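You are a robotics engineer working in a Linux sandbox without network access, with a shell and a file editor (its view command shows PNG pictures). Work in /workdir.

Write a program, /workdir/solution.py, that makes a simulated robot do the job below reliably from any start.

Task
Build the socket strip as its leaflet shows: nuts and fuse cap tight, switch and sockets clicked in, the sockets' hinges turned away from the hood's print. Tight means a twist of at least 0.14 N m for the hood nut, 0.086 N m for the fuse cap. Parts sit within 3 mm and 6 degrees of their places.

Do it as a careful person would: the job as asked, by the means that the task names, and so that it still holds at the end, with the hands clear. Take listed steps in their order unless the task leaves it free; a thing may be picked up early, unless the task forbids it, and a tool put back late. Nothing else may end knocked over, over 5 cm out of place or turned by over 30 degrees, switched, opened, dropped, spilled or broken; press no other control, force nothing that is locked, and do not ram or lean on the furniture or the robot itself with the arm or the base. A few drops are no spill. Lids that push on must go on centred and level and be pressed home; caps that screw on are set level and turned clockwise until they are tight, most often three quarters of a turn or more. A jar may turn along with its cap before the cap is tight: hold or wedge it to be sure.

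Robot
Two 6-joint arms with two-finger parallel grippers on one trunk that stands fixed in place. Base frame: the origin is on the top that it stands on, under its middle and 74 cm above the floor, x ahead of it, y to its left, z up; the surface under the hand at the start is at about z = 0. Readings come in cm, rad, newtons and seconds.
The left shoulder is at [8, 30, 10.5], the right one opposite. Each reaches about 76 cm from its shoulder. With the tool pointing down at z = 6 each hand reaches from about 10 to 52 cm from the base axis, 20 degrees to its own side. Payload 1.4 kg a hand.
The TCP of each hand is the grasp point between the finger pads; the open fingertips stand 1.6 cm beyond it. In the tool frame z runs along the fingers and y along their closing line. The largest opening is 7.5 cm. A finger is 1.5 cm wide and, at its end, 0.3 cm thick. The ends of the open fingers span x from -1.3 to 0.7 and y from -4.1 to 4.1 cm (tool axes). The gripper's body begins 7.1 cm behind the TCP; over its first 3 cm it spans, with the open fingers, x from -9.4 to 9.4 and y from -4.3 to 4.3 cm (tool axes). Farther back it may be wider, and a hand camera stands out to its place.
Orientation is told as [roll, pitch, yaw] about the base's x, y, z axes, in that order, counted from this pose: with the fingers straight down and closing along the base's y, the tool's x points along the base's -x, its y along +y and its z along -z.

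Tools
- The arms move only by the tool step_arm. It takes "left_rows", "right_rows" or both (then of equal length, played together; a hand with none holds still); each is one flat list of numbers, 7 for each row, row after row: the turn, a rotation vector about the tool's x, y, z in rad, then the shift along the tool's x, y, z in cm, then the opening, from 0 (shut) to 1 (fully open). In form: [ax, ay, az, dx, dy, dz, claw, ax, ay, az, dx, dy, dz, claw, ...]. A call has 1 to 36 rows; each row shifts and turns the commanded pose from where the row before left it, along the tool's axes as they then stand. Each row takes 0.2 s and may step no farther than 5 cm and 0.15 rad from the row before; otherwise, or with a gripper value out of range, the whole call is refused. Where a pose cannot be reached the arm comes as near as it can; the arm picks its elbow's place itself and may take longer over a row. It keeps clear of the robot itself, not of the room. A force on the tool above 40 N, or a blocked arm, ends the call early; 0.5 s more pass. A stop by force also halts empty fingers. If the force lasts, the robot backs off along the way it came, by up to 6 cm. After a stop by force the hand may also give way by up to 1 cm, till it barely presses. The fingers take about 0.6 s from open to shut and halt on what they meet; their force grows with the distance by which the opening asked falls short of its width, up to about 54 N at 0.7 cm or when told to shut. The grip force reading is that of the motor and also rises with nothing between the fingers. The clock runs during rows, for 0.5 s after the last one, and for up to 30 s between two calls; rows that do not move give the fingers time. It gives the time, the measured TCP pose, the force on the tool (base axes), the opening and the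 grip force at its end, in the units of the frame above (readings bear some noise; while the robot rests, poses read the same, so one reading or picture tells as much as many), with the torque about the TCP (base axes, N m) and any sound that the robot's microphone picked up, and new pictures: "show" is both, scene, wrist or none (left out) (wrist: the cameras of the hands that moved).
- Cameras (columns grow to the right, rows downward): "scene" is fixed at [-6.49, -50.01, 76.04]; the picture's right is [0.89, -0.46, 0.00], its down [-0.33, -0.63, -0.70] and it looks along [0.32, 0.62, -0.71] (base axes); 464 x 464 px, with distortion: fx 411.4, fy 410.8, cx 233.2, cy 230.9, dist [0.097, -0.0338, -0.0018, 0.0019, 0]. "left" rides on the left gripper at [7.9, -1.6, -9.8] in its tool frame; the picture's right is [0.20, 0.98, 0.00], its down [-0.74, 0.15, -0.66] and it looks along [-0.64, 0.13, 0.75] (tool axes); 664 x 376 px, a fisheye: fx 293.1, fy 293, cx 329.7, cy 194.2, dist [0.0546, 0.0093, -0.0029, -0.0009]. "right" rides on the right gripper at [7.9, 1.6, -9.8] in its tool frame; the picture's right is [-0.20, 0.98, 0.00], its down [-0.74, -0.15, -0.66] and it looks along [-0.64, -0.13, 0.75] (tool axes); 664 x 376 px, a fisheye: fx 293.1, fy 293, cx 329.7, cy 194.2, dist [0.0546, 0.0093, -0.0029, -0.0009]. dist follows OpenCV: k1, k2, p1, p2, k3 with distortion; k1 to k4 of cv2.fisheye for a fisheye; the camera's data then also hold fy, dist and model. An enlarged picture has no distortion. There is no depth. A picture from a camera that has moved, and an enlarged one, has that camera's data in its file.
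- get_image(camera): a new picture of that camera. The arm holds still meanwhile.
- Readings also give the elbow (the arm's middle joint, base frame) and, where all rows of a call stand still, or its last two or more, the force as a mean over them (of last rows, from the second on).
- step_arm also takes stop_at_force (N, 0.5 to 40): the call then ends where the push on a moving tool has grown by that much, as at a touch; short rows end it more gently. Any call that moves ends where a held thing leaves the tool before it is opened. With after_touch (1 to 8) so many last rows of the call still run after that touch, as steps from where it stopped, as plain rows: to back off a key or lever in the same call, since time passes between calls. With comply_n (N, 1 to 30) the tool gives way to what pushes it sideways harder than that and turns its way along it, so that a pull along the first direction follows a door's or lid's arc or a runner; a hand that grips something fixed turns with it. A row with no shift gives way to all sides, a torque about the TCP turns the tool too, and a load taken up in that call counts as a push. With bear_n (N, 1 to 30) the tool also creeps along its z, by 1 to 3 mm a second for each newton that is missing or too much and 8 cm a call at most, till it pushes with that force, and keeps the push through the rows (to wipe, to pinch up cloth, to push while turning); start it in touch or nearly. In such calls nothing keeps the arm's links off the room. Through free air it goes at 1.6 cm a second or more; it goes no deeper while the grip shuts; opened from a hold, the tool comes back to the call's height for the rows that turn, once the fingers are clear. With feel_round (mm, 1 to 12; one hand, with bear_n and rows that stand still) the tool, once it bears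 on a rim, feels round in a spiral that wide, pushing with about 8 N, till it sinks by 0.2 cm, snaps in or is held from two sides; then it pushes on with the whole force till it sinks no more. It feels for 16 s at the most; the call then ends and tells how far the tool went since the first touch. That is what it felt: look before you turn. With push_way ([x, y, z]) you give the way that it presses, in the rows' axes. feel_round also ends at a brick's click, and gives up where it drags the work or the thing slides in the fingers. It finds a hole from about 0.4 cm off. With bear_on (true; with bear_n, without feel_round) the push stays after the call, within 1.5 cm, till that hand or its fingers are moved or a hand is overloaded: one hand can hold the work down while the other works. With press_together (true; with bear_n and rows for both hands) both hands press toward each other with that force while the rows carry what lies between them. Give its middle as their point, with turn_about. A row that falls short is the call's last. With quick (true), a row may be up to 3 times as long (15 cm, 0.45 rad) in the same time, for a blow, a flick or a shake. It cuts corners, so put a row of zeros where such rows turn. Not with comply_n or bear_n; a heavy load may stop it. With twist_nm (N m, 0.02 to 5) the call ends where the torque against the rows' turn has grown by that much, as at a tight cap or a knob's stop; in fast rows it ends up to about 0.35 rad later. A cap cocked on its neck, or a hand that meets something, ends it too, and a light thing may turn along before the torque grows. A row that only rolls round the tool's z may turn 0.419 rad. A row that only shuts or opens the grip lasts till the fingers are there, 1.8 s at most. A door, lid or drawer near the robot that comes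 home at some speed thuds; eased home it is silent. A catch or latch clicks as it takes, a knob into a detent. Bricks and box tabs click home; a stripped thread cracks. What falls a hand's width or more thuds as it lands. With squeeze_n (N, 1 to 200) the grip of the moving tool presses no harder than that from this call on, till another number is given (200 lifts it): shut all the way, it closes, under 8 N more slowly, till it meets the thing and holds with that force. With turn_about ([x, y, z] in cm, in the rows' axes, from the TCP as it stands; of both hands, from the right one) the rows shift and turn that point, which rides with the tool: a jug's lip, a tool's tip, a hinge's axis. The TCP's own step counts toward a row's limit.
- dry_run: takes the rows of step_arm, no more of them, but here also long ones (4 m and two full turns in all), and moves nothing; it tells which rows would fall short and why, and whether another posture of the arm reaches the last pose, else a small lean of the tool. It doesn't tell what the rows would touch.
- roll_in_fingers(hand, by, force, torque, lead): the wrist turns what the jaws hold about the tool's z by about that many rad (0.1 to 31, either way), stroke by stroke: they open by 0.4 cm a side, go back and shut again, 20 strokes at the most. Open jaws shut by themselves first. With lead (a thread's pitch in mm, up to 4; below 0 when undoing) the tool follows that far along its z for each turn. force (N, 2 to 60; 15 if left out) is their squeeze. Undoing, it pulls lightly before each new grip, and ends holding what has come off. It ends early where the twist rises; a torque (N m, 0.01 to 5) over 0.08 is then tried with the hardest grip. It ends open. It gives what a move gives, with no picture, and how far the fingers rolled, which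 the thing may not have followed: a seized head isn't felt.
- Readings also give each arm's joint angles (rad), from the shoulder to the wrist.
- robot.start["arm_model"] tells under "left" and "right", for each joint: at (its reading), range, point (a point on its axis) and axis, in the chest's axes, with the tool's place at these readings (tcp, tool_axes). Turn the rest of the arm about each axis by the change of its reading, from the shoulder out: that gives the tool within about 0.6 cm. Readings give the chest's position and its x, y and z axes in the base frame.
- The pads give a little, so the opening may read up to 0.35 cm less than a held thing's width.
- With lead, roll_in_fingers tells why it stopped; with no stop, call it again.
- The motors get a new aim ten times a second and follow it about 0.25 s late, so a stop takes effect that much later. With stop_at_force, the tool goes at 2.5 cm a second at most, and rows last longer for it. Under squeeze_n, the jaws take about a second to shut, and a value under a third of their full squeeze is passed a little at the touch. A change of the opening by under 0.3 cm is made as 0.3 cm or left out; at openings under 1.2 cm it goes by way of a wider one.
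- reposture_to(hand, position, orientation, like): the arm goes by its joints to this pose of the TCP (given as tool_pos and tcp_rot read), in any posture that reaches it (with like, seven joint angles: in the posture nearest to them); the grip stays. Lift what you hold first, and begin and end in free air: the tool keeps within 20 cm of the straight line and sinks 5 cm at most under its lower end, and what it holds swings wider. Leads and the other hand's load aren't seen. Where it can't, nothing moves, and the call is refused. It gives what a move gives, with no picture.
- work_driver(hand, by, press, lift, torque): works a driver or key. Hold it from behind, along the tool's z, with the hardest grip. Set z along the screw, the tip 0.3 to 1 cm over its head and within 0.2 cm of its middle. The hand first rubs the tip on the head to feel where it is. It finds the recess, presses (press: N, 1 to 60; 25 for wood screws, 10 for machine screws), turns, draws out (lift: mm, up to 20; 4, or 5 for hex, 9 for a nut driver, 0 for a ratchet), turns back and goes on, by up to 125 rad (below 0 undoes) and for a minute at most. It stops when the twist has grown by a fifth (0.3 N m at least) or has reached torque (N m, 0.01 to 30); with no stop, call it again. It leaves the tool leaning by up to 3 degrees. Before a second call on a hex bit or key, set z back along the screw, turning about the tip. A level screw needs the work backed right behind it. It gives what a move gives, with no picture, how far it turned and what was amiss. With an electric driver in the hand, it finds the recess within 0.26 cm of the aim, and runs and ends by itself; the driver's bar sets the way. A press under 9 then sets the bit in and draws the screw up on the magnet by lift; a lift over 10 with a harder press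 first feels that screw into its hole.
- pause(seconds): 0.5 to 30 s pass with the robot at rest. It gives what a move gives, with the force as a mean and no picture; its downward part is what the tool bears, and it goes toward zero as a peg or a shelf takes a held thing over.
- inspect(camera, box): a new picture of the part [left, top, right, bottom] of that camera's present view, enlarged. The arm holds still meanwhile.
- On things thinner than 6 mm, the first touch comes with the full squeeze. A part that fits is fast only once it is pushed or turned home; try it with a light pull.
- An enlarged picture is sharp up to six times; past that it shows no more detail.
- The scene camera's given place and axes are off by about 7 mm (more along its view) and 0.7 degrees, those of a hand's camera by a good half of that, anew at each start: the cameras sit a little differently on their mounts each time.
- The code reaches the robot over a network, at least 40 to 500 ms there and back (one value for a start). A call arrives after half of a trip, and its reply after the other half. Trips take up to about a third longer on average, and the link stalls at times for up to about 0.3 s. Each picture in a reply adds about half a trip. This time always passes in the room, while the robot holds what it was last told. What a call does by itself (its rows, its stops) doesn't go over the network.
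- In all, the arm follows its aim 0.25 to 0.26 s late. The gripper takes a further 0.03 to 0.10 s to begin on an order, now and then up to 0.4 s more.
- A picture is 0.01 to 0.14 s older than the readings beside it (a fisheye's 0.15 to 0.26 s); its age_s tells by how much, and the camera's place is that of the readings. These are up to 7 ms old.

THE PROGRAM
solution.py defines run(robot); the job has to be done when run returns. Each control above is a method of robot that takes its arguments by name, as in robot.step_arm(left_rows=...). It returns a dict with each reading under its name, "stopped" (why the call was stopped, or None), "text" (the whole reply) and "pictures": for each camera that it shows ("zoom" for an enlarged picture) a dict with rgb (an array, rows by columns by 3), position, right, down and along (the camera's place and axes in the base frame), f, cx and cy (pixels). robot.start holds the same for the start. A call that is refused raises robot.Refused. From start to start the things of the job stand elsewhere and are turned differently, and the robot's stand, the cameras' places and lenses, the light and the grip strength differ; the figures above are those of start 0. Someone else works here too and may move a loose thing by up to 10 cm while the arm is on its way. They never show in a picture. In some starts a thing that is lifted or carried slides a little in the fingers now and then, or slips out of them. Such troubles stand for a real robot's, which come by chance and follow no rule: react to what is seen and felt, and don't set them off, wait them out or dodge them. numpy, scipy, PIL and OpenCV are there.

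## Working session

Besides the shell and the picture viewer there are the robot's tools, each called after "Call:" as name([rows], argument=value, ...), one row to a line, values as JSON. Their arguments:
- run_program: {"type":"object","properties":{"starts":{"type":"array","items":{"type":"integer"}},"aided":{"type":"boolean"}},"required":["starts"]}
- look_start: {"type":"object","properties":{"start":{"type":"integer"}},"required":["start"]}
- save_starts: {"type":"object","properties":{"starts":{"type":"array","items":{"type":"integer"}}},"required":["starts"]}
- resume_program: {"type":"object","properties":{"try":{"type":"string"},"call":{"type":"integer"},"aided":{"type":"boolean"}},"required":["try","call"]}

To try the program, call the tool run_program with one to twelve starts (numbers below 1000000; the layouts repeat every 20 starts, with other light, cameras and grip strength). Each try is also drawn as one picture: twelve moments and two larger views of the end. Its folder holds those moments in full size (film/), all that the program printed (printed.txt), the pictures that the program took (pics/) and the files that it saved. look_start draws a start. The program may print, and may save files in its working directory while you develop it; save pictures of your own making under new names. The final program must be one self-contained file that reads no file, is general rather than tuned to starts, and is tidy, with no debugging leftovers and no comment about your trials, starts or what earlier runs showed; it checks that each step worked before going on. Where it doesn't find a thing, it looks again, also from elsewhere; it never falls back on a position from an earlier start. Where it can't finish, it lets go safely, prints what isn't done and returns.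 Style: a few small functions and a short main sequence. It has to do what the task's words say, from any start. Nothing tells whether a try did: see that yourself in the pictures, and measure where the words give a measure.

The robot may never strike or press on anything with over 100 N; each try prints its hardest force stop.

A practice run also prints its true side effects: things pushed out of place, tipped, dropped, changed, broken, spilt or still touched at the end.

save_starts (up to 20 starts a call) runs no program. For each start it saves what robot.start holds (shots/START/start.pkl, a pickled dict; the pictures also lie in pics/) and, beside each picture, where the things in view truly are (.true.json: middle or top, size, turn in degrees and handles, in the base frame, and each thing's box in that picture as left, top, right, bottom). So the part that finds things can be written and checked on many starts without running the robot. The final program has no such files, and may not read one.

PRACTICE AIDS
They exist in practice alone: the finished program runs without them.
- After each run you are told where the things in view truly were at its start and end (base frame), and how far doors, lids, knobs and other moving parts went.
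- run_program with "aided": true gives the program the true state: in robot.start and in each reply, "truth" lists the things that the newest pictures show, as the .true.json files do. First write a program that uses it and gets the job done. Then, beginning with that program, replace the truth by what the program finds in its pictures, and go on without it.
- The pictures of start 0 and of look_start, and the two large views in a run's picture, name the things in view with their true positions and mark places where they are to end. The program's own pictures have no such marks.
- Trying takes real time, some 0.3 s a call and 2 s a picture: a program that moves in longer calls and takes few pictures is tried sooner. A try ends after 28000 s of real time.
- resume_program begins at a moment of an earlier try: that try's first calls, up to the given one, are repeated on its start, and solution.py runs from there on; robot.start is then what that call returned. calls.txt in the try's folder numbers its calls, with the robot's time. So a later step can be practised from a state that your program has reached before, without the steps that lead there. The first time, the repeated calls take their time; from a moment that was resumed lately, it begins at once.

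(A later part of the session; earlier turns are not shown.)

```bash
cd /workdir; cat src/o_main.py src/h_scene.py src/f_parts.py
```

```text
# ---------------------------------------------------------------- the job


def take_stock(scene, part, anew):
    """After a mishap: get the hands clear and find the strip again; to begin anew, the part is put down."""
    for arm in scene.arms:
        if arm.load and part.entered:
            release(arm)
        elif arm.load and arm.width < HOLDS[part.kind][0].width / 3:
            part.frame, arm.load = flat(arm.tool @ arm.grip), None
        get_clear(arm)
    search(scene, scene.strip)
    for arm in scene.arms:
        if not arm.load:
            park(arm)
        elif anew and part is not scene.fuse:
            set_aside(scene, arm)


def mount(scene, part):
    arm = None
    for attempt in range(5):
        try:
            if attempt:
                take_stock(scene, part, anew=attempt > 1)
            arm = arm if part.entered else fetch(scene, part)
            FITTERS[part.kind](scene, arm, part)
            return scene.seat(part)
        except (Failure, scene.robot.Refused) as failure:
            print(f"{part.name}: {failure}")
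    raise Failure(f"the {part.name} could not be fitted")


def withdraw(scene):
    """Put down whatever is still held and fold the arms up."""
    for arm in scene.arms:
        with contextlib.suppress(Failure, scene.robot.Refused):
            if arm.load and arm.load.entered:
                release(arm)
            get_clear(arm)
            if arm.load:
                set_aside(scene, arm)
            park(arm)


def run(robot):
    scene = Scene(robot)
    try:
        survey(scene)
        for part in scene.kit:
            mount(scene, part)
        print("The socket strip is built.")
    except (Failure, robot.Refused) as failure:
        print(f"Stopped: {failure}. Not fitted:", ", ".join(part.name for part in scene.kit if part not in scene.seated))
    withdraw(scene)
# ---------------------------------------------------------------- what is known of the workplace


class Scene:
    """The arms and the parts. Parts that are seated become one shape with the strip."""

    def __init__(self, robot):
        self.robot = robot
        self.arms = [Arm(robot, hand) for hand in ("left", "right")]
        self.arms[0].partner, self.arms[1].partner = self.arms[::-1]
        self.strip, self.holder = Part("base", base_shape(), 360), Part("holder", holder_shape(), 90)
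        self.kit = kit()
        self.fuse = next(part for part in self.kit if part.kind == "fuse")
        self.parts = [self.strip, self.holder, *self.kit]
        self.calibration = Calibration(self.arms, self.parts)
        self.seated, self.spots = [], []
        self.set_workplace(None)

    def set_workplace(self, frame):
        """Note where the leaflet stands, and with it all else that is fixed."""
        self.workplace, self.fixtures = frame, []
        for shapes, place in ((mount_shapes(), shift()), (workplace_shapes(), frame)):
            for shape in shapes if place is not None else []:
                self.fixtures.append(Part("fixture", shape, 360))
                self.fixtures[-1].frame = place

    def make_room(self, part):
        """The leaflet's foot cannot be where a part has been seen to stand."""
        x, y, _ = apply(inv(self.workplace) @ part.frame, part.shape.points).T
        self.set_workplace(self.workplace @ shift(np.clip(x[abs(y) < 21].max(initial=-1) + 0.1, 0, 1)))

    def lying(self, but=None):
        """The parts that are known to be on the table."""
        held = [arm.load for arm in self.arms]
        return [part for part in self.parts if part.frame is not None and part is not but and part not in held]

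    def obstacles(self, but):
        return self.lying(but) + self.fixtures

    def seat(self, part):
        self.seated.append(part)
        part.frame = None
        solids = [moved(each.seat, solid) for each in self.seated for solid in each.shape.solids]
        self.strip.shape = Shape(solids + base_shape().solids)
        if part.kind == "hood":
            self.strip.name = "strip"

    def around(self, picture, body):
        """The bodies that may hide a body in the picture, or show behind it."""
        arm = picture.arm
        bodies = [part.body for part in self.lying()]
        if arm.load:
            bodies.append(Body(arm.load.shape, picture.tool @ arm.grip))
        low, high = picture.bounds(body)
        near = [picture.fingers]
        for other in bodies:
            first, last = picture.bounds(other)
            if other.shape is not body.shape and (first < high).all() and (last > low).all():
                near.append(other)
        return near

    def match(self, picture, body, spread):
        """Fit a body whose pose has this covariance: roughly first if it may be far off."""
        others, prior, size = self.around(picture, body), body.frame, np.ptp(body.shape.points, axis=0).max()
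        reach = min(2.5 * np.sqrt(np.diag(spread)[:3].max()), size / 2 + 0.3, 4)
        if reach > 0.6:
            body = body._replace(frame=slide(picture, body, others, reach))
        swing = size * np.sqrt(spread[5, 5]) * picture.f / norm(prior[:3, 3] - picture.eye)
        fit = refine(picture, body, others, prior, spread, (40, 28, 20, 12, 6, 3)[0 if size < 10 and swing > 25 else 2:])
        if size > 10:
            way = scan(picture, body._replace(frame=fit.frame), others, 0, 6)
            if abs(way[0, 3]) > 0.1:
                fit = best([fit, refine(picture, body._replace(frame=fit.frame @ way), others, prior @ way, spread)])
        return fit

    def measure(self, picture, part, least=GOOD):
        """Fit a part where it is thought to be; a good fit corrects its place and the arm's error."""
        spread, level = self.calibration.expect(picture, part)[1], np.diag([1, 1, 1, 0.15, 0.15, 1])
        # A lean must fit clearly better than none, as edges that run side by side are easily mixed up.
        fit = max((self.match(picture, part.body, each) for each in (spread, level @ spread @ level)), key=lambda fit:
                  fit.quality - 0.012 * norm(twist(inv(part.frame) @ fit.frame)[3:5] / np.sqrt(np.diag(spread)[3:5])))
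        seen = inv(picture.tool) @ fit.frame
        if fit.quality > least:
            if not part.is_near(fit.frame, 0.9, 8):
                self.calibration.forget(part, 3, 10)
            self.calibration.learn(picture, part, fit)
        return fit._replace(frame=picture.tool @ seen)

    def spot(self, pictures, part, middle, reach, closely=False):
        """The best fit of a part that stands within reach of the middle; closely, in a new picture of each likely place."""
        found, others = [(0, Fit(None, 0, 0, None))], self.obstacles(but=part)
        for score, frames in likely_places(pictures, part, middle[:2], reach, others)[:3 if closely else 8]:
            if score + SURE < max(merit for merit, _ in found) - 0.2:
                break
            if part is self.strip and self.seated:
                frames = [frame for frame in frames if abs(heading(inv(part.frame) @ frame)) <= 90]
            picture = max(pictures, key=lambda picture: clarity(picture, part, frames[0]))
            if closely:
                picture = picture.arm.picture(apply(frames[0], part.centre), part.radius + 2.5)
            doubt = np.degrees(self.calibration.doubt(picture.arm))
            spread = leeway([0.5, 0.5, 0.12 + 0.3 * doubt], [1 + doubt, 1 + doubt, 3 if part.is_long else 10])
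            fit = best(self.match(picture, Body(part.shape, frame), spread) for frame in frames)
            if fit.count > 12 and not any(within(other, other.frame, apply(fit.frame, part.centre), 0) for other in others):
                found.append((score + fit.quality, fit))
        return max(found, key=lambda pair: pair[0])[1]

    def place(self, part, frame, pictures):
        """Take a part to stand at about the frame, and measure it in the pictures that show it."""
        part.frame = flat(frame)
        self.calibration.forget(part, 3, 10)
        for picture in sorted(pictures, key=lambda picture: -clarity(picture, part, part.frame))[:8]:
            if (visibility(picture, apply(part.frame, part.shape.points)[None]) > 0.1).mean() > 0.75:
                self.measure(picture, part)
                for each in pictures:
                    each.update()
        if part is self.holder:
            self.fuse.frame = part.frame @ shift(z=0.4)
# ---------------------------------------------------------------- the parts and where they are


class Part:
    """A part of the kit. It is at frame; seat is its place on the strip, and it looks the same each symmetry degrees."""

    def __init__(self, kind, shape, symmetry, seat=None, name=None):
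        self.kind, self.name, self.shape, self.symmetry, self.seat = kind, name or kind, shape, symmetry, seat
        self.low, self.high = shape.points.min(0), shape.points.max(0)
        self.centre, self.radius = (self.low + self.high) / 2, norm(shape.points[:, :2], axis=1).max()
        self.is_long = self.radius > 4
        self.frame, self.entered = None, False

    @property
    def body(self):
        return Body(self.shape, self.frame)

    @property
    def middle(self):
        return apply(self.frame, self.centre)

    def ends(self, frame):
        return apply(frame, [(x, 0, self.high[2] / 2) for x in (self.low[0], self.high[0])])

    def is_near(self, frame, distance, degrees):
        turn, period = heading(inv(self.frame) @ frame), self.symmetry or 1
        return norm((frame - self.frame)[:2, 3]) < distance and abs((turn + period / 2) % period - period / 2) < degrees


def kit():
    """The parts in the order in which the leaflet puts them on the base."""
    bars = [Part("bar", bar_shape(colour), 180, shift(4.2, y, 0.3), f"{name} bar") for name, (y, colour) in LANES.items()]
    return [*bars,
            Part("gland", gland_shape(), 360, shift(-15, 0, 0.3)),
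            Part("block", block_shape(), 180, shift(SWITCH_X, 0, 0.3)),
            Part("hood", hood_shape(), 360, shift(z=0.3)),
            *(Part("nut", nut_shape(), 0, shift(x, 0, 4.1)) for x in STUDS),
            Part("fuse", fuse_shape(), 0, shift(TUBE, 0, 2.4)),
            Part("cap", cap_shape(), 0, shift(TUBE, 0, 4.27)),
            Part("switch", switch_shape(), 360, shift(SWITCH_X, 0, 2.32)),
            *(Part("socket", socket_shape(), 360, shift(x, 0, 1.77)) for x in SOCKET_XS)]


def flat(frame):
    return shift(*frame[:2, 3]) @ spin(z=heading(frame))


class Calibration:
    """A Kalman filter over the arms' errors and the places of the parts that lie on the table."""

    def __init__(self, arms, parts):
        self.arms = arms
        self.rows = {arm: slice(9 * i, 9 * i + 9) for i, arm in enumerate(arms)}
        self.rows.update({part: slice(18 + 3 * i, 21 + 3 * i) for i, part in enumerate(parts)})
        self.spread = np.zeros((18 + 3 * len(parts),) * 2)
        self.last = {arm: arm.read for arm in arms}
        for arm in arms:
            # In the posture that an arm starts in, its offsets turn the tool but hardly shift it.
            causes = np.eye(9)
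            causes[6:, :6] = -arm.chain.motion(arm.read)[1][:3]
            causes *= [0.01, 0.02, 0.025, 0.06, 0.03, 0.04, 0.3, 0.2, 0.25]
            self.spread[self.rows[arm], self.rows[arm]] = causes @ causes.T
        for part in parts:
            self.forget(part)

    def forget(self, part, distance=1.0, degrees=8.0):
        rows = self.rows[part]
        self.spread[rows], self.spread[:, rows] = 0, 0
        self.spread[rows, rows] = np.diag(np.square([distance, distance, np.radians(degrees)]))

    def doubt(self, arm):
        """By how many rad an arm's hand may be turned from where it is thought to be."""
        rates = np.c_[arm.chain.motion(arm.read)[1][3:], np.zeros((3, 3))]
        return np.sqrt(np.trace(rates @ self.spread[self.rows[arm], self.rows[arm]] @ rates.T) / 2)

    def expect(self, picture, part):
        """How the part's pose as seen changes with the filter's numbers, and that pose's covariance."""
        arm = picture.arm
        own = self.rows[arm].start + np.arange(6)
        self.spread[own, own] += 0.003 ** 2 * np.minimum(norm(picture.read - self.last[arm]), 1)
        self.last[arm] = picture.read
        motion = arm.chain.motion(picture.read + arm.error[:6])[1]
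        shifts = motion[:3] + np.cross(motion[3:].T, part.frame[:3, 3] - picture.tool[:3, 3]).T
        back = part.frame[:3, :3].T
        rates = np.zeros((6, len(self.spread)))
        rates[:, self.rows[arm]] = -np.block([[back @ shifts, back], [back @ motion[3:], np.zeros((3, 3))]])
        rates[[0, 1, 5], self.rows[part]] = np.eye(3)
        length, width, _ = part.high - part.low
        ray = np.r_[apply(inv(part.frame), picture.eye) * 0.05 / width, 0, 0, 0]
        flaws = np.outer(ray, ray) + leeway(0.06, 0.2 + 3 / np.array([width, length, length]))
        return rates, rates @ self.spread @ rates.T + flaws

    def learn(self, picture, part, fit):
        rates, spread = self.expect(picture, part)
        gain = self.spread @ rates.T @ inv(spread)
        change = gain @ twist(inv(part.frame) @ fit.frame)
        self.spread -= gain @ (spread - inv(fit.info)) @ gain.T
        for thing, rows in self.rows.items():
            if thing in self.arms:
                thing.error = thing.error + change[rows]
            elif thing.frame is not None:
                thing.frame = thing.frame @ pose([*change[rows][:2], 0], [0, 0, change[rows][2]])
        picture.update()


def find_fingers(picture):
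    """Correct the place of a hand's camera by where the fingers show in its picture."""
    fits = []
    for depth in np.linspace(-1.5, 1.5, 7):
        fingers = Body(picture.fingers.shape, shift(*depth * picture.frame[:3, 2]) @ picture.tool)
        frame = slide(picture, fingers, [], 1.3)
        fits.append(refine(picture, fingers._replace(frame=frame), [], frame, leeway(0.6, 0.3), (20, 12, 6, 3)))
    if best(fits).quality > GOOD:
        picture.arm.mount = inv(best(fits).frame) @ picture.frame
    return best(fits).quality > GOOD
```

```bash
cd /workdir; cat src/e_arm.py src/i_motion.py
```

```text
# ---------------------------------------------------------------- arms

JOINTS = [0, 1, 3, 4, 5, 6]
DOWN = spin(y=180)
WIDEST = 7.5
POLE = np.outer(range(0, 40, 3), (0, 0, 1))
DRAG = np.array([0.0045, 0.012, 0.0085, 0.006, 0.005, 0.005])  # rad by which friction keeps each joint behind
STIFFNESS = np.array([80, 80, 80, 10, 10, 10]) * 100  # N cm per rad


class Failure(Exception):
    """A step did not work."""


def pointing(position, yaw=0.0, tilt=0.0):
    """A tool pose with the fingers down, facing yaw, and tilted forward by tilt."""
    return shift(*position) @ spin(z=yaw) @ spin(y=-tilt) @ DOWN


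class Chain:
    """The kinematics of one arm: a swivel, three joints in an upright plane, and a wrist that leans and rolls."""

    def __init__(self, start, hand):
        model, chest = start["arm_model"][hand], np.array(start["chest position"])
        self.zero, self.points, self.axes = (np.array(model[key])[JOINTS] for key in ("at", "point", "axis"))
        self.points = self.points + chest
        self.axes /= norm(self.axes, axis=1, keepdims=True)
        self.low, self.high = np.array(model["range"])[JOINTS].T
        self.home = pose(model["tcp"] + chest, Rotation.from_matrix(np.transpose(model["tool_axes"])).as_matrix())
        self.foot = self.points[0] * [1, 1, 0]
        lean, roll = apply(inv(self.home), self.points[4:])
        self.wrist = np.r_[roll[:2], lean[2]]
        self.links = norm(np.diff([*self.points[1:4], apply(self.home, self.wrist)], axis=0), axis=1)
        self.shoulder = complex(self.points[1, 2], norm((self.points[1] - self.foot)[:2]))
        self.signs = np.sign(self.axes[range(6), [2, 1, 1, 1, 0, 2]])
        self.datum = self.zero - self.signs * self.bends(self.home)

    def posture(self, angles):
        """The tool's pose, the joints' axes and a point on each."""
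        turn, offset, axes, points = np.eye(3), np.zeros(3), np.zeros((6, 3)), np.zeros((6, 3))
        for i, angle in enumerate(angles - self.zero):
            axes[i], points[i] = turn @ self.axes[i], turn @ self.points[i] + offset
            turn = turn @ cv2.Rodrigues(self.axes[i] * angle)[0]
            offset = points[i] - turn @ self.points[i]
        return pose(offset, turn) @ self.home, axes, points

    def motion(self, angles):
        """The tool's pose and how each joint shifts and turns it."""
        frame, axes, points = self.posture(angles)
        return frame, np.vstack([np.cross(axes, frame[:3, 3] - points).T, axes.T])

    def spine(self, angles):
        """Points along the middle of the arm, from its foot to its wrist."""
        frame, _, points = self.posture(angles)
        joints = [self.foot + [0, 0, 3], *points[1:4], apply(frame, self.wrist)]
        return np.vstack([np.linspace(a, b, 9) for a, b in zip(joints, joints[1:])])

    def tool(self, angles):
        return self.posture(angles)[0]

    def bends(self, frame):
        """The angles between the links that put the tool at the frame; not numbers if it is too far."""
        x, y, z = apply(frame, self.wrist) - self.foot
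        swivel = np.arctan2(y, x)
        turn = pose(turn=(0, 0, -swivel)) @ frame @ DOWN
        pitch, lean, roll = np.arctan2(turn[0, 2], turn[2, 2]), -np.arcsin(turn[1, 2]), np.arctan2(*turn[1, :2])
        upper, fore, hand = self.links
        span = complex(z, np.hypot(x, y)) + hand * np.exp(1j * pitch) - self.shoulder
        cosine = (abs(span) ** 2 - upper ** 2 - fore ** 2) / (2 * upper * fore)
        elbow = np.arccos(cosine) if abs(cosine) < 0.98 else np.nan
        rise = np.angle(span) - np.angle(upper + fore * np.exp(1j * elbow))
        return np.array([swivel, rise, elbow, pitch - rise - elbow, lean, roll])

    def solve(self, frame):
        return self.datum + self.signs * self.bends(frame)

    def polish(self, frame, angles):
        """Bring angles that nearly give the frame right onto it."""
        now, rates = self.motion(angles)
        miss = np.r_[frame[:3, 3] - now[:3, 3], cv2.Rodrigues(frame[:3, :3] @ now[:3, :3].T)[0].ravel()]
        return angles + np.linalg.solve(rates, miss)


class Arm:
    """One arm with its camera. Its error, six joint offsets and a shift, is found by looking."""

    def __init__(self, robot, hand):
        self.robot, self.hand, self.chain = robot, hand, Chain(robot.start, hand)
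        self.lens = robot.start["pictures"][hand]
        self.error, self.opening, self.load, self.grip = np.zeros(9), WIDEST, None, None
        self.partner, self.snaps, self.astray = None, 0, False
        self.snags = []  # the postures in which it has been blocked
        self.note(robot.start)
        self.aim, self.command = self.read, self.tool
        axes = Rotation.from_matrix(np.transpose([self.lens[key] for key in ("right", "down", "along")]))
        self.mount = inv(self.tool) @ pose(self.lens["position"], axes.as_matrix())

    def note(self, reply):
        self.reply = reply
        turn = Rotation.from_euler("xyz", self.reading("tcp_rot")).as_matrix()
        frame = pose(self.reading("tool_pos"), turn) @ DOWN
        self.read = self.chain.polish(frame, np.array(self.reading("joint angles"))[JOINTS])

    def reading(self, name):
        return self.reply[f"{self.hand}_{name}"]

    def tool_at(self, angles):
        """Where the tool truly is at these readings."""
        return shift(*self.error[6:]) @ self.chain.tool(angles + self.error[:6])

    @property
    def tool(self):
        return self.tool_at(self.read)

    @property
    def width(self):
        return self.reading("gripper_width")

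    @property
    def spine(self):
        return self.chain.spine(self.read)

    def solve(self, frame):
        """The readings at which the tool is truly at the frame."""
        frame = shift(*-self.error[6:]) @ frame
        angles = self.chain.solve(frame)
        if np.isnan(angles).any():
            raise Failure(f"the {self.hand} arm is too short")
        return self.chain.polish(frame, angles) - self.error[:6]

    def room(self, frame):
        """By how many rad the joints stay within their limits with the tool at the frame."""
        angles = self.chain.solve(shift(*-self.error[6:]) @ frame) - self.error[:6]
        room = np.minimum(angles - self.chain.low, self.chain.high - angles).min()
        return -1.0 if np.isnan(room) else room

    def rows(self, route, pace=1.0):
        """Rows, rounded as the robot takes them, through a list of joint angles, and the pose that they command."""
        rows, begin, command = [], self.aim, self.command
        for goal in np.clip(route, self.chain.low + 0.003, self.chain.high - 0.003):
            for count in itertools.count(max(1, int(np.abs(goal - begin).max() / 0.2 / pace))):
                frames = [self.chain.tool(angles) for angles in np.linspace(begin, goal, count + 1)]
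                steps = [twist(inv(a) @ b) for a, b in zip(frames, frames[1:])]
                if max(max(norm(step[:3]) / 4.8, norm(step[3:]) / 0.148) for step in steps) < pace:
                    break
            for frame in frames[1:]:
                step = twist(inv(command) @ frame)
                way, turn = step[:3].round(2), step[3:].round(4)
                rows.append([*turn, *way, self.opening / WIDEST])
                command = command @ pose(way, turn)
            begin = goal
        return np.array(rows), command

    def allows(self, route):
        """Whether the robot can follow the route without meeting itself, by its readings and as it truly stands."""
        route = [*route, route[-1] + self.error[:6]]
        rows = next(rows for rows, _ in (self.rows(route, pace) for pace in (1, 2, 4)) if len(rows) <= 36)
        return "fall short" not in self.robot.dry_run(**{self.hand + "_rows": rows.ravel().tolist()})["text"]

    def reset_aims(self):
        """Tell both arms to stay where they are, so that their aims are known again; one that refuses is astray."""
        self.partner.note(self.reply)
        for arm in (self.partner, self):
            arm.aim, arm.command, arm.astray = arm.read, arm.chain.tool(arm.read), True
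            with contextlib.suppress(self.robot.Refused):
                arm.note(self.robot.reposture_to(hand=arm.hand, position=arm.reading("tool_pos"),
                                                 orientation=arm.reading("tcp_rot")))
                arm.astray = False

    def play(self, route, pace=1.0, **options):
        """Follow the route; returns whether it ran to its end."""
        rows, self.command = self.rows(route, pace)
        self.aim = np.clip(route[-1], self.chain.low + 0.003, self.chain.high - 0.003)
        for first in range(0, len(rows), 36):
            self.note(self.robot.step_arm(**{self.hand + "_rows": rows[first:first + 36].ravel().tolist()}, **options))
            self.snaps += "heard: snap" in self.reply["text"]
            if self.reply["stopped"] or "out of reach" in self.reply["text"]:
                if "blocked" in self.reply["text"] or "out of reach" in self.reply["text"]:
                    self.snags.append(self.read)
                self.reset_aims()
                return False
        return True

    def picture(self, point, radius):
        """An enlarged picture of what lies within the radius round a point."""
        seen = apply(inv(self.tool @ self.mount), point)
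        lens = self.lens
        matrix = np.array([[lens["f"], 0, lens["cx"]], [0, lens["fy"], lens["cy"]], [0, 0, 1]])
        middle = cv2.fisheye.projectPoints(seen[None, None], np.zeros(3), np.zeros(3), matrix, np.array(lens["dist"]))[0]
        half = np.clip(lens["f"] * np.arctan(radius / norm(seen)), 56, 230) * np.array([1, 0.5])
        middle = np.clip(middle.ravel(), half, lens["rgb"].shape[1::-1] - half)
        reply = self.robot.inspect(camera=self.hand, box=np.r_[middle - half, middle + half].astype(int).tolist())
        return HandPicture(self, reply["pictures"]["zoom"])


class HandPicture(Picture):
    """A picture from a hand's camera, whose place follows the arm's calibration."""

    def __init__(self, arm, data):
        super().__init__(data, None)
        self.arm, self.read, self.width = arm, arm.read, round(arm.width, 1)
        self.update()
        hidden = np.zeros(self.rgb.shape[:2], np.uint8)
        loads = [apply(arm.grip, arm.load.shape.points)] if arm.load else []
        for points in [solid.points for solid in hand_shape(self.width).solids[:5]] + loads:
            cv2.fillConvexPoly(hidden, cv2.convexHull(self.pixels(apply(self.tool, points)).astype(np.int32)), 1)
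        hand = apply(arm.partner.tool, [(0, 0, -3), (-5, 0, -9), (6, 0, -9)])
        for point in [*arm.spine, *arm.partner.spine, *hand, *POLE]:
            depth = apply(inv(self.frame), point)[2]
            if depth > 10:
                cv2.circle(hidden, self.pixels(point).astype(int).tolist(), int(4.5 * self.f / depth), 1, -1)
        self.free = 1 - cv2.dilate(hidden, np.ones((15, 15)))

    def tones(self):
        """The picture's tones, balanced by the mat, which fills most of what lies below the camera."""
        pixels = np.mgrid[:self.size[0]:8, :self.size[1]:8].reshape(2, -1).T
        rays = self.rays(pixels)
        below = (self.free[pixels[:, 1], pixels[:, 0]] > 0) & (rays[:, 2] < -0.6 * norm(rays, axis=1))
        colours = self.rgb[pixels[below, 1], pixels[below, 0]]
        off = (tones(colours) - tones(MAT))[:, :2]
        for width in (0.15, 0.08, 0.04):
            near = norm(off, axis=1) < max(width, np.percentile(norm(off, axis=1), 10))
            off -= np.median(off[near], axis=0)
        return tones(cv2.blur(self.rgb, (3, 3)) * (MAT / np.median(colours[near], axis=0)))

    def update(self):
        self.tool = self.arm.tool_at(self.read)
        self.frame = self.tool @ self.arm.mount
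        self.fingers = Body(finger_shape(self.width), self.tool, blind=True)
# ---------------------------------------------------------------- moving

CRUISE = 7.5  # the height at which fingertips and loads cross the table
ROOM = 0.04  # rad that joints keep from their limits


def lowest(arm, frame):
    """The height of the lowest point of the hand and its load with the tool at the frame."""
    points = hand_shape(round(arm.opening, 1)).points
    if arm.load:
        points = np.vstack([points, apply(arm.grip, arm.load.shape.points)])
    return apply(frame, points)[:, 2].min()


def raised(arm, frame, height=CRUISE):
    """The frame lifted till all is above the height, and leaned outward as far as the joints need it."""
    x, y, _ = frame[:3, 3] - arm.chain.foot
    axis = np.array([y, -x, 0]) / np.hypot(x, y)
    for inward, lean in itertools.product((0, 3, 6), np.radians(np.arange(0, 50, 2))):
        leaned = pose(frame[:3, 3] + inward * np.cross(axis, [0, 0, 1]), pose(turn=axis * lean)[:3, :3] @ frame[:3, :3])
        leaned = shift(z=max(height - lowest(arm, leaned), 0)) @ leaned
        if arm.room(leaned) > ROOM / 2:
            return leaned
    raise Failure("the arm cannot rise there")


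def straight(arm, start, end, step=2.5):
    """Joint angles along the straight way between two frames."""
    way = twist(inv(start) @ end)
    count = 1 + int(max(norm(way[:3]) / step, norm(way[3:]) / 0.14))
    frames = [start @ pose(*np.split(way * share / count, 2)) for share in range(1, count)]
    return [*(arm.solve(frame) for frame in frames if arm.room(frame) > -1), arm.solve(end)]


def leading(arm, route):
    """The route with its end pushed on by as much as friction keeps the joints back."""
    before = [arm.read, *route][-2]
    return [*route[:-1], route[-1] + DRAG * np.tanh((route[-1] - before) / 0.003)]


def upright_way(arm, frame):
    """Joint angles from the frame straight up, as far as the joints allow, and on to the height for crossing."""
    top = raised(arm, frame)
    rungs = [shift(z=z) @ frame for z in np.arange(0, min(top[2, 3] - frame[2, 3], 4.6), 1.5)]
    rungs = [frame, *itertools.takewhile(lambda rung: arm.room(rung) > 0, rungs[1:])]
    return [*map(arm.solve, rungs), *straight(arm, rungs[-1], top)]


def way_to(arm, frame):
    """The route up, across the table and down to the frame."""
    up, down = upright_way(arm, arm.tool), upright_way(arm, frame)[::-1]
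    between = np.linspace(up[-1], down[0], 2 + int(np.abs(up[-1] - down[0]).max() / 0.4))[1:-1]
    return [*up[1:], *(arm.solve(raised(arm, arm.tool_at(angles), CRUISE - 0.5)) for angles in between), *down]


def travel(arm, frame):
    """Go up, across and down to the frame, and come to rest there."""
    if arm.astray:
        arm.play(upright_way(arm, arm.tool))
        arm.reset_aims()
    route = leading(arm, way_to(arm, frame))
    if not arm.play([*route, *[route[-1]] * 3]):
        raise Failure("the arm was stopped on its way")


def move(arm, frame, step=2.5, **options):
    return arm.play(leading(arm, straight(arm, arm.tool, frame, step)), **options)


def shaking(route, first, last, shoulder=1.0):
    """The route with a shake on it that frees the joints from friction; its size goes from first to last."""
    sizes = np.linspace(first, last, len(route)) * (-1) ** np.arange(len(route))
    return [*(np.array(route) + sizes[:, None] * DRAG * [1, shoulder, -1, 1, 1, 1]), route[-1]]


def settle(arm, frame, tolerance=0.08, tries=3):
    """Bring the tool right to the frame."""
    goal = aim = arm.solve(frame)
    for _ in range(tries):
        miss = twist(inv(frame) @ arm.tool)
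        if norm(miss[:2]) < tolerance and abs(miss[2]) < 2 * tolerance and norm(miss[3:]) < 0.01:
            break
        arm.play(shaking([aim] * 8, 1.8, 0.6))
        aim = aim + 0.5 * (goal - arm.read)


def ease_up(arm, height):
    """Rise straight up with the joints kept free, so that the hand does not swerve."""
    rungs = [shift(z=z) @ arm.tool for z in np.linspace(0, height, 2 + int(abs(height) / 0.35))[1:]]
    route = [arm.solve(rung) for rung in itertools.takewhile(lambda rung: arm.room(rung) > -0.02, rungs)]
    arm.play(shaking(route or [arm.read], 1.2, 1.2))


def pushing(arm, angles, force):
    """The aim that makes the soft joints push the tool down with the force while they stand at the angles."""
    return angles - force * arm.chain.motion(angles + arm.error[:6])[1][2] / STIFFNESS


def press(arm, force):
    """Push straight down with the force, and let up again."""
    arm.play([pushing(arm, arm.read, share * force) for share in (0.2, 0.4, 0.6, 0.8, 1, 1, 1)])
    arm.play([pushing(arm, arm.read, share * force) for share in (0.6, 0.3, 0)])


def set_fingers(arm, opening, **options):
    arm.opening = opening
    arm.play([arm.aim], **options)


def get_clear(arm):
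    """Raise the hand, with nothing in its fingers but its load."""
    if not arm.load and not arm.opening:
        set_fingers(arm, min(arm.width + 0.8, WIDEST))
    if lowest(arm, arm.tool) < 6:
        ease_up(arm, min(6.5 - lowest(arm, arm.tool), 3))
        travel(arm, raised(arm, arm.tool))


def park(arm):
    """Fold the arm up, out of the other's way."""
    side = np.sign(arm.chain.foot[1])
    spot = pointing(arm.chain.foot + [21, 5 * side, 21], 13 * side, 30)
    if norm((arm.tool - spot)[:3, 3]) > 4:
        travel(arm, spot)
```

```bash
cd /workdir; cat src/j_plan.py src/g_top.py
```

```text
# ---------------------------------------------------------------- choosing an arm and a grip

# In a part's frame: where the fingertips go, which way the tool faces, and the part's width between the fingers.
Hold = namedtuple("Hold", "tips yaw width")
HOLDS = {
    "bar": [Hold((0, 0, 0.3), yaw, 0.6) for yaw in (0, 180)],
    "gland": [Hold((-2.05, 0, 0.7), 0, 2.77), Hold((-1.5, 0, 0.75), 180, 2.77)],
    "block": [Hold((0, 0, 0.85), yaw, 1.8 if yaw % 180 else 3.8) for yaw in range(0, 360, 90)],
    "hood": [Hold((0, 0, 1.6), yaw, 6) for yaw in (0, 180)],
    "nut": [Hold((0, 0, 0.3), yaw, 2.14) for yaw in range(0, 360, 20)],
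    "fuse": [Hold((0, 0, 2.1), yaw, 0.6) for yaw in range(0, 360, 30)],
    "cap": [Hold((0, 0, 0.6), yaw, 1.94) for yaw in range(0, 360, 30)],
    "switch": [Hold((0, 0, 1.35), yaw, 3.3) for yaw in (0, 180)],
    "socket": [Hold((0, 0, 3.07), yaw, 4.35) for yaw in (90, 270)],
}
TILTS, LEANS = (0, 10, 20, 30, 40, -10, -20, -30, -38), (0, 8, -8, 16, -16)
Grip = namedtuple("Grip", "cost arm hold tilt lean gape goal", defaults=[0, 0, None, None])


def tool_for(hold, tilt=0, lean=0):
    """The tool's pose in the part's frame, tilted about the fingers' closing line and leaned to a side."""
    rise = np.abs(np.sin(np.radians([tilt, lean]))) @ [0.5, hold.width / 3 * (hold.tips[2] < 1)]
    return shift(z=rise) @ pointing(hold.tips, hold.yaw, tilt) @ spin(x=lean) @ shift(z=-FINGERTIP)


def holding(part, grip):
    """The tool's pose once the fingers are shut. Only a bar is narrow enough to follow their lean."""
    return tool_for(grip.hold, grip.tilt, 0 if part.kind == "bar" else grip.lean)


def clearance(scene, part, tool, width):
    """The gap, up to 1 cm, between the hand and everything but the part."""
    hand = hand_shape(round(width, 1))
    gap = min(1, 3 * apply(tool, hand.points)[:, 2].min())
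    for other in scene.obstacles(but=part):
        if other.shape.gap(apply(inv(other.frame), tool[None, :3, 3]), 17) < 17:
            gap = other.shape.gap(apply(inv(other.frame) @ tool, hand.wire), gap)
            gap = hand.gap(apply(inv(tool) @ other.frame, other.shape.points), gap)
    return gap


def trunk_gap(tool, width):
    """About how far the hand, taken as a few balls, stays from the trunk."""
    finger = [(-0.6, -0.3, -0.9, 1), (0.3, 2.2, -5.4, -0.2), (-6.2, 0.6, -4.6, 1.3)]
    balls = np.array([(-6.8, 0, -11.3, 3.8), (9.1, 0, -9.9, 2),
                      *((x, side * (width / 2 + y), z, radius) for x, y, z, radius in finger for side in (-1, 1))])
    return (TRUNK.distance(apply(tool, balls[:, :3])) - balls[:, 3]).min()


def risk(scene, arm, part, tool, width, rise=2.5):
    """How undesirable it is to have the hand there and rise from there: infinite if it cannot be."""
    room = arm.room(tool)
    room = min(room, arm.room(shift(z=rise) @ tool)) if room > 0 else 0
    gap = clearance(scene, part, tool, width) if room > ROOM / 2 else -1
    if gap < -0.4:
        return np.inf
    angles = arm.solve(tool)
    snags = sum(np.exp(-norm(angles - snag) ** 2 / 0.15) for snag in arm.snags)
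    cramped = max(2.5 - min(trunk_gap(tool, width), trunk_gap(arm.chain.tool(angles), width)), 0)
    return 0.15 / room + 10 * (1 - gap) ** 3 + 20 * snags + (2 * cramped ** 2 if cramped < 4 else np.inf)


def ranked(grips):
    return sorted((grip for grip in grips if grip.cost < np.inf), key=lambda grip: grip.cost)


def leaning(grips):
    return [grip._replace(cost=grip.cost + (lean / 5) ** 2, lean=lean) for grip in grips for lean in LEANS]


def taking(scene, part, start, grips, most=8):
    """The best of the grips that can be had with the part at the start; among others the fingers open less."""
    found = []
    for grip in ranked(grips):
        if len(found) >= most and grip.cost > found[most - 1].cost:
            break
        for spare, extra in ((1.4, 0), (0.7, 2)):
            gape = min(grip.hold.width + spare, WIDEST)
            cost = risk(scene, grip.arm, part, start @ tool_for(grip.hold, grip.tilt, grip.lean), gape, 1.8)
            found = ranked([*found, grip._replace(cost=grip.cost + cost + extra, gape=gape)])
            if cost < 3:
                break
    return found[:most]


def leaving(scene, part, grip, goals):
    """The grip with the best of the goals for it to leave the part at."""
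    costs = [risk(scene, grip.arm, part, goal @ holding(part, grip), grip.hold.width + 0.3) for goal in goals]
    return grip._replace(cost=grip.cost + min(costs), goal=goals[np.argmin(costs)])


def seating_grips(scene, part):
    """The grips with which the part can be brought to the mouth of its seat: upright, unless the part is round."""
    mouth = shift(z=FITS[part.kind].entry) @ scene.strip.frame @ part.seat
    goals = [mouth @ spin(z=turn) for turn in range(0, 360, part.symmetry or 30)]
    holds, grips = HOLDS[part.kind], []
    for arm, tilt in itertools.product(scene.arms, [0] if part.symmetry else TILTS[:3]):
        if part.symmetry:
            grips += [leaving(scene, part, Grip(0, arm, hold), goals) for hold in holds]
        elif part.kind == "fuse" or len(yaw_span(arm, apply(mouth, (0, 0, 0.5)))) > 12:
            grip = leaving(scene, part, Grip((tilt / 8) ** 2, arm, holds[0], tilt), goals)
            grips += [grip._replace(hold=hold, goal=grip.goal @ spin(z=-hold.yaw)) for hold in holds]
    return ranked(grips)


def yaw_span(arm, point):
    """The longest run of headings, clockwise in steps of 10 degrees, in which the hand can stand over a point."""
    runs = itertools.groupby(range(360, -361, -10), lambda yaw: arm.room(pointing(point, yaw)) > 0.08)
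    return max((list(yaws) for fine, yaws in runs if fine), key=len, default=[])


def free_places(scene, part):
    """Poses on the open table between the arms and the strip where the part would have room."""
    x, y = scene.strip.frame[:2, 3]
    spots = itertools.product(np.arange(17, x + 13, 2.0), np.arange(y - 28, y + 28, 2.0))
    places = [shift(*spot) @ spin(z=turn) for spot in spots for turn in range(0, 360, 30)]
    outline = part.shape.points * [1, 1, 0] if part.is_long else disc(part.radius, [0], MAT, sides=8).points
    outline = np.vstack([outline * share + [0, 0, 0.2] for share in (0, 0.3, 0.6, 1)])[::1 + len(outline) // 20]
    points = np.array([apply(place, outline) for place in places])
    room = np.full(len(places), 2.5)
    for other in scene.obstacles(but=part):
        local = apply(inv(other.frame), points)
        outside = np.maximum(other.low - local, local - other.high)[..., :2]
        room = np.minimum(room, norm(np.maximum(outside, 0), axis=2).min(1))
    return [place for place, gap in zip(places, room) if gap >= max(np.sort(room)[-200], 1)]


def freedom(arm, tool):
    """A quick measure, up to 0.3, of the room that the joints and the trunk leave the hand."""
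    room = min(arm.room(tool), 0.3)
    return min(room, trunk_gap(tool, 4) / 10) if room > 0 and tool[0, 3] < 30 else room


def relay_grips(scene, part, seating):
    """Grips that bring the part to a free place from which a seating grip can take it."""
    grips = [Grip((tilt / 15) ** 2, arm, hold, tilt) for arm in scene.arms for hold in HOLDS[part.kind] for tilt in TILTS]
    seating = [grip for grip in seating if grip.cost < seating[0].cost + 2][:None if part.symmetry else 1]
    places, found = free_places(scene, part), []
    ease = [max(freedom(grip.arm, place @ tool_for(grip.hold, grip.tilt)) for grip in seating) for place in places]
    for grip in taking(scene, part, part.frame, leaning(grips), 24):
        turn = spin(z=0 if part.symmetry else -grip.hold.yaw)  # a round part is taken again from the same side
        tool = turn @ holding(part, grip)
        merit = [min(room, freedom(grip.arm, place @ tool)) - 0.002 * norm((place - part.frame)[:2, 3])
                 for place, room in zip(places, ease)]
        goals = [places[index] for index in np.argsort(merit)[-12:]]
        goals = [goal for goal in goals if any(then.cost < seating[0].cost + 3 for then in taking(scene, part, goal, seating, 1))]
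        found += [leaving(scene, part, grip, [goal @ turn for goal in goals])] if goals else []
    return ranked(found)


def load_gap(arm, angles):
    """How far the load stays from the middle of the robot's pole and arms."""
    if not arm.load:
        return np.inf
    robot = np.vstack([arm.chain.spine(angles)[:24], arm.partner.spine, POLE])
    local = apply(inv(arm.tool_at(angles) @ arm.grip), robot)
    return norm(local - np.clip(local, arm.load.low, arm.load.high), axis=1).min()


def can_reach(arm, tool, opening):
    """Whether the arm and its load can get to a pose without meeting the robot, which judges by the fingers as they are."""
    park(arm.partner)
    with contextlib.suppress(Failure):
        if not arm.load and trunk_gap(tool, WIDEST) < 3 and abs(arm.opening - opening) > 0.3:
            get_clear(arm)
            set_fingers(arm, opening)
        route = way_to(arm, tool)
        return all(load_gap(arm, angles) >= min(load_gap(arm, arm.read) - 0.5, 8) for angles in route) and arm.allows(route)


def grip_options(scene, part):
    """Grips for a part, the best first, and whether they can seat it; if not, they have a free place as their goal."""
    seating = seating_grips(scene, part)
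    direct = taking(scene, part, part.frame, leaning(seating) if part.kind == "bar" else seating)
    easy = [grip for grip in direct if grip.cost < seating[0].cost + 6]
    yield from ((grip, True) for grip in easy)
    options = [(grip.cost, grip, True) for grip in direct[len(easy):]]
    if seating and part is not scene.fuse:
        options += [(grip.cost + seating[0].cost + 3, grip, False) for grip in relay_grips(scene, part, seating)]
    yield from (option[1:] for option in sorted(options, key=lambda option: option[0]))


def choose_grip(scene, part):
    for grip, direct in grip_options(scene, part):
        if can_reach(grip.arm, part.frame @ tool_for(grip.hold, grip.tilt, grip.lean), grip.gape):
            return grip, direct
    raise Failure(f"no hand can take the {part.name}")
# ---------------------------------------------------------------- spotting parts by colour, as seen from above

GRID = 3  # points per cm
# The colour by which each part is spotted, and the height at which it shows.
SIGNS = {"base": (FLOOR, 0.4), "hood": (WHITE, 3.6), "strip": (WHITE, 3.9), "socket": (NAVY, 3.1),
         "switch": (RED, 2.4), "block": (ORANGE, 1.3), "cap": (YELLOW, 1.3), "holder": (WOOD, 1.2),
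         "gland": (BLACK, 1.5), "nut": (BLACK, 1), **{f"{name} bar": (colour, 0.6) for name, (_, colour) in LANES.items()}}


def tones(colours):
    """Two hues, which shadows leave alone, and the brightness of colours."""
    return np.log(np.asarray(colours, np.float32) + 8) @ np.float32([[1, 0, 1 / 3], [-1, -1, 1 / 3], [0, 1, 1 / 3]])


def level_grid(low, high, z):
    return np.stack(np.meshgrid(*[np.arange(a, b, 1 / GRID) for a, b in zip(low, high)], z), -1)[:, :, 0]


def visibility(picture, points):
    """How well a picture shows each point of a grid: best from right above, not at all behind the hand."""
    way = points - picture.eye
    free = cv2.remap(picture.free, picture.pixels(points).astype(np.float32), None, cv2.INTER_NEAREST)
    return free * (way @ picture.frame[:3, 2] > 1) * (way[..., 2] / norm(way, axis=2)) ** 4


def clarity(picture, part, frame):
    """How well a picture would show the part at the frame; above 0.1 only with both its ends in view."""
    return (visibility(picture, part.ends(frame)[None]).min()
            + 0.1 * visibility(picture, apply(frame, part.shape.points)[None]).mean())


def likeness(pictures, points, colour):
    """How much each point of a grid has the colour, from 0 to 1."""
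    key, total, weights = tones(colour), 0, 1e-4
    tolerance = np.r_[[0.025 + 0.46 * norm((key - tones(MAT))[:2])] * 2, 0.8]
    for picture in pictures:
        seen = cv2.remap(picture.tones, picture.pixels(points).astype(np.float32), None, cv2.INTER_LINEAR)
        weight = visibility(picture, points) ** 2
        total, weights = total + weight * np.exp(-np.square((seen - key) / tolerance).sum(2)), weights + weight
    return np.float32(total / weights)


def within(part, frame, points, margin):
    """Which points lie over or under a part that is at the frame."""
    local = apply(inv(frame), points)[..., :2]
    return ((local > part.low[:2] - margin) & (local < part.high[:2] + margin)).all(-1)


def stencil(patch, yaw):
    """A filter that counts for the footprint of a patch of points at the yaw, and against the ring round it."""
    half = int((norm(patch[:, :2], axis=1).max() + 2) * GRID)
    inside = np.zeros((2 * half + 1,) * 2, np.uint8)
    corners = apply(spin(z=yaw), patch)[:, :2] * GRID + half
    cv2.fillConvexPoly(inside, cv2.convexHull(np.int32(corners * 16)), 1, shift=4)
    away = cv2.distanceTransform(1 - inside, cv2.DIST_L2, 3) / GRID
    ring = (away > 0.7) & (away < 1.8)
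    return np.float32(inside / inside.sum() - ring / ring.sum())


def likely_places(pictures, part, middle, reach, others):
    """The few places within reach of the middle that look most like the part: a score and frames to try for each."""
    colour, height = SIGNS[part.name]
    patch = np.vstack([solid.points for solid in part.shape.solids if solid.colour == colour])
    centre = (patch.min(0) + patch.max(0)) / 2 * [1, 1, 0]
    points = level_grid(middle - reach - part.radius, middle + reach + part.radius, height)
    field = likeness(pictures, points, colour)
    for other in others:
        field[within(other, other.frame, points, 0.1)] = 0
    yaws, step = (np.arange(0, 180, 3), 180) if part.is_long else ([0, 45, 90, 135], 30)
    scores = np.array([cv2.filter2D(field, -1, stencil(patch - centre, yaw), borderType=cv2.BORDER_CONSTANT) for yaw in yaws])
    best = scores.max(0) * (np.abs(points[..., :2] - middle) < reach).all(2)
    places, least = [], max(0.4 * best.max(), 0.08)
    while len(places) < 8 and best.max() > least:
        at = np.unravel_index(best.argmax(), best.shape)
        place = shift(*points[at][:2]) @ spin(z=yaws[scores[:, at[0], at[1]].argmax()])
        places.append((best[at], [place @ spin(z=turn) @ shift(*-centre) for turn in range(0, part.symmetry or 1, step)]))
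        best[within(part, place @ shift(*-centre), points, 1)] = 0
    return places
```

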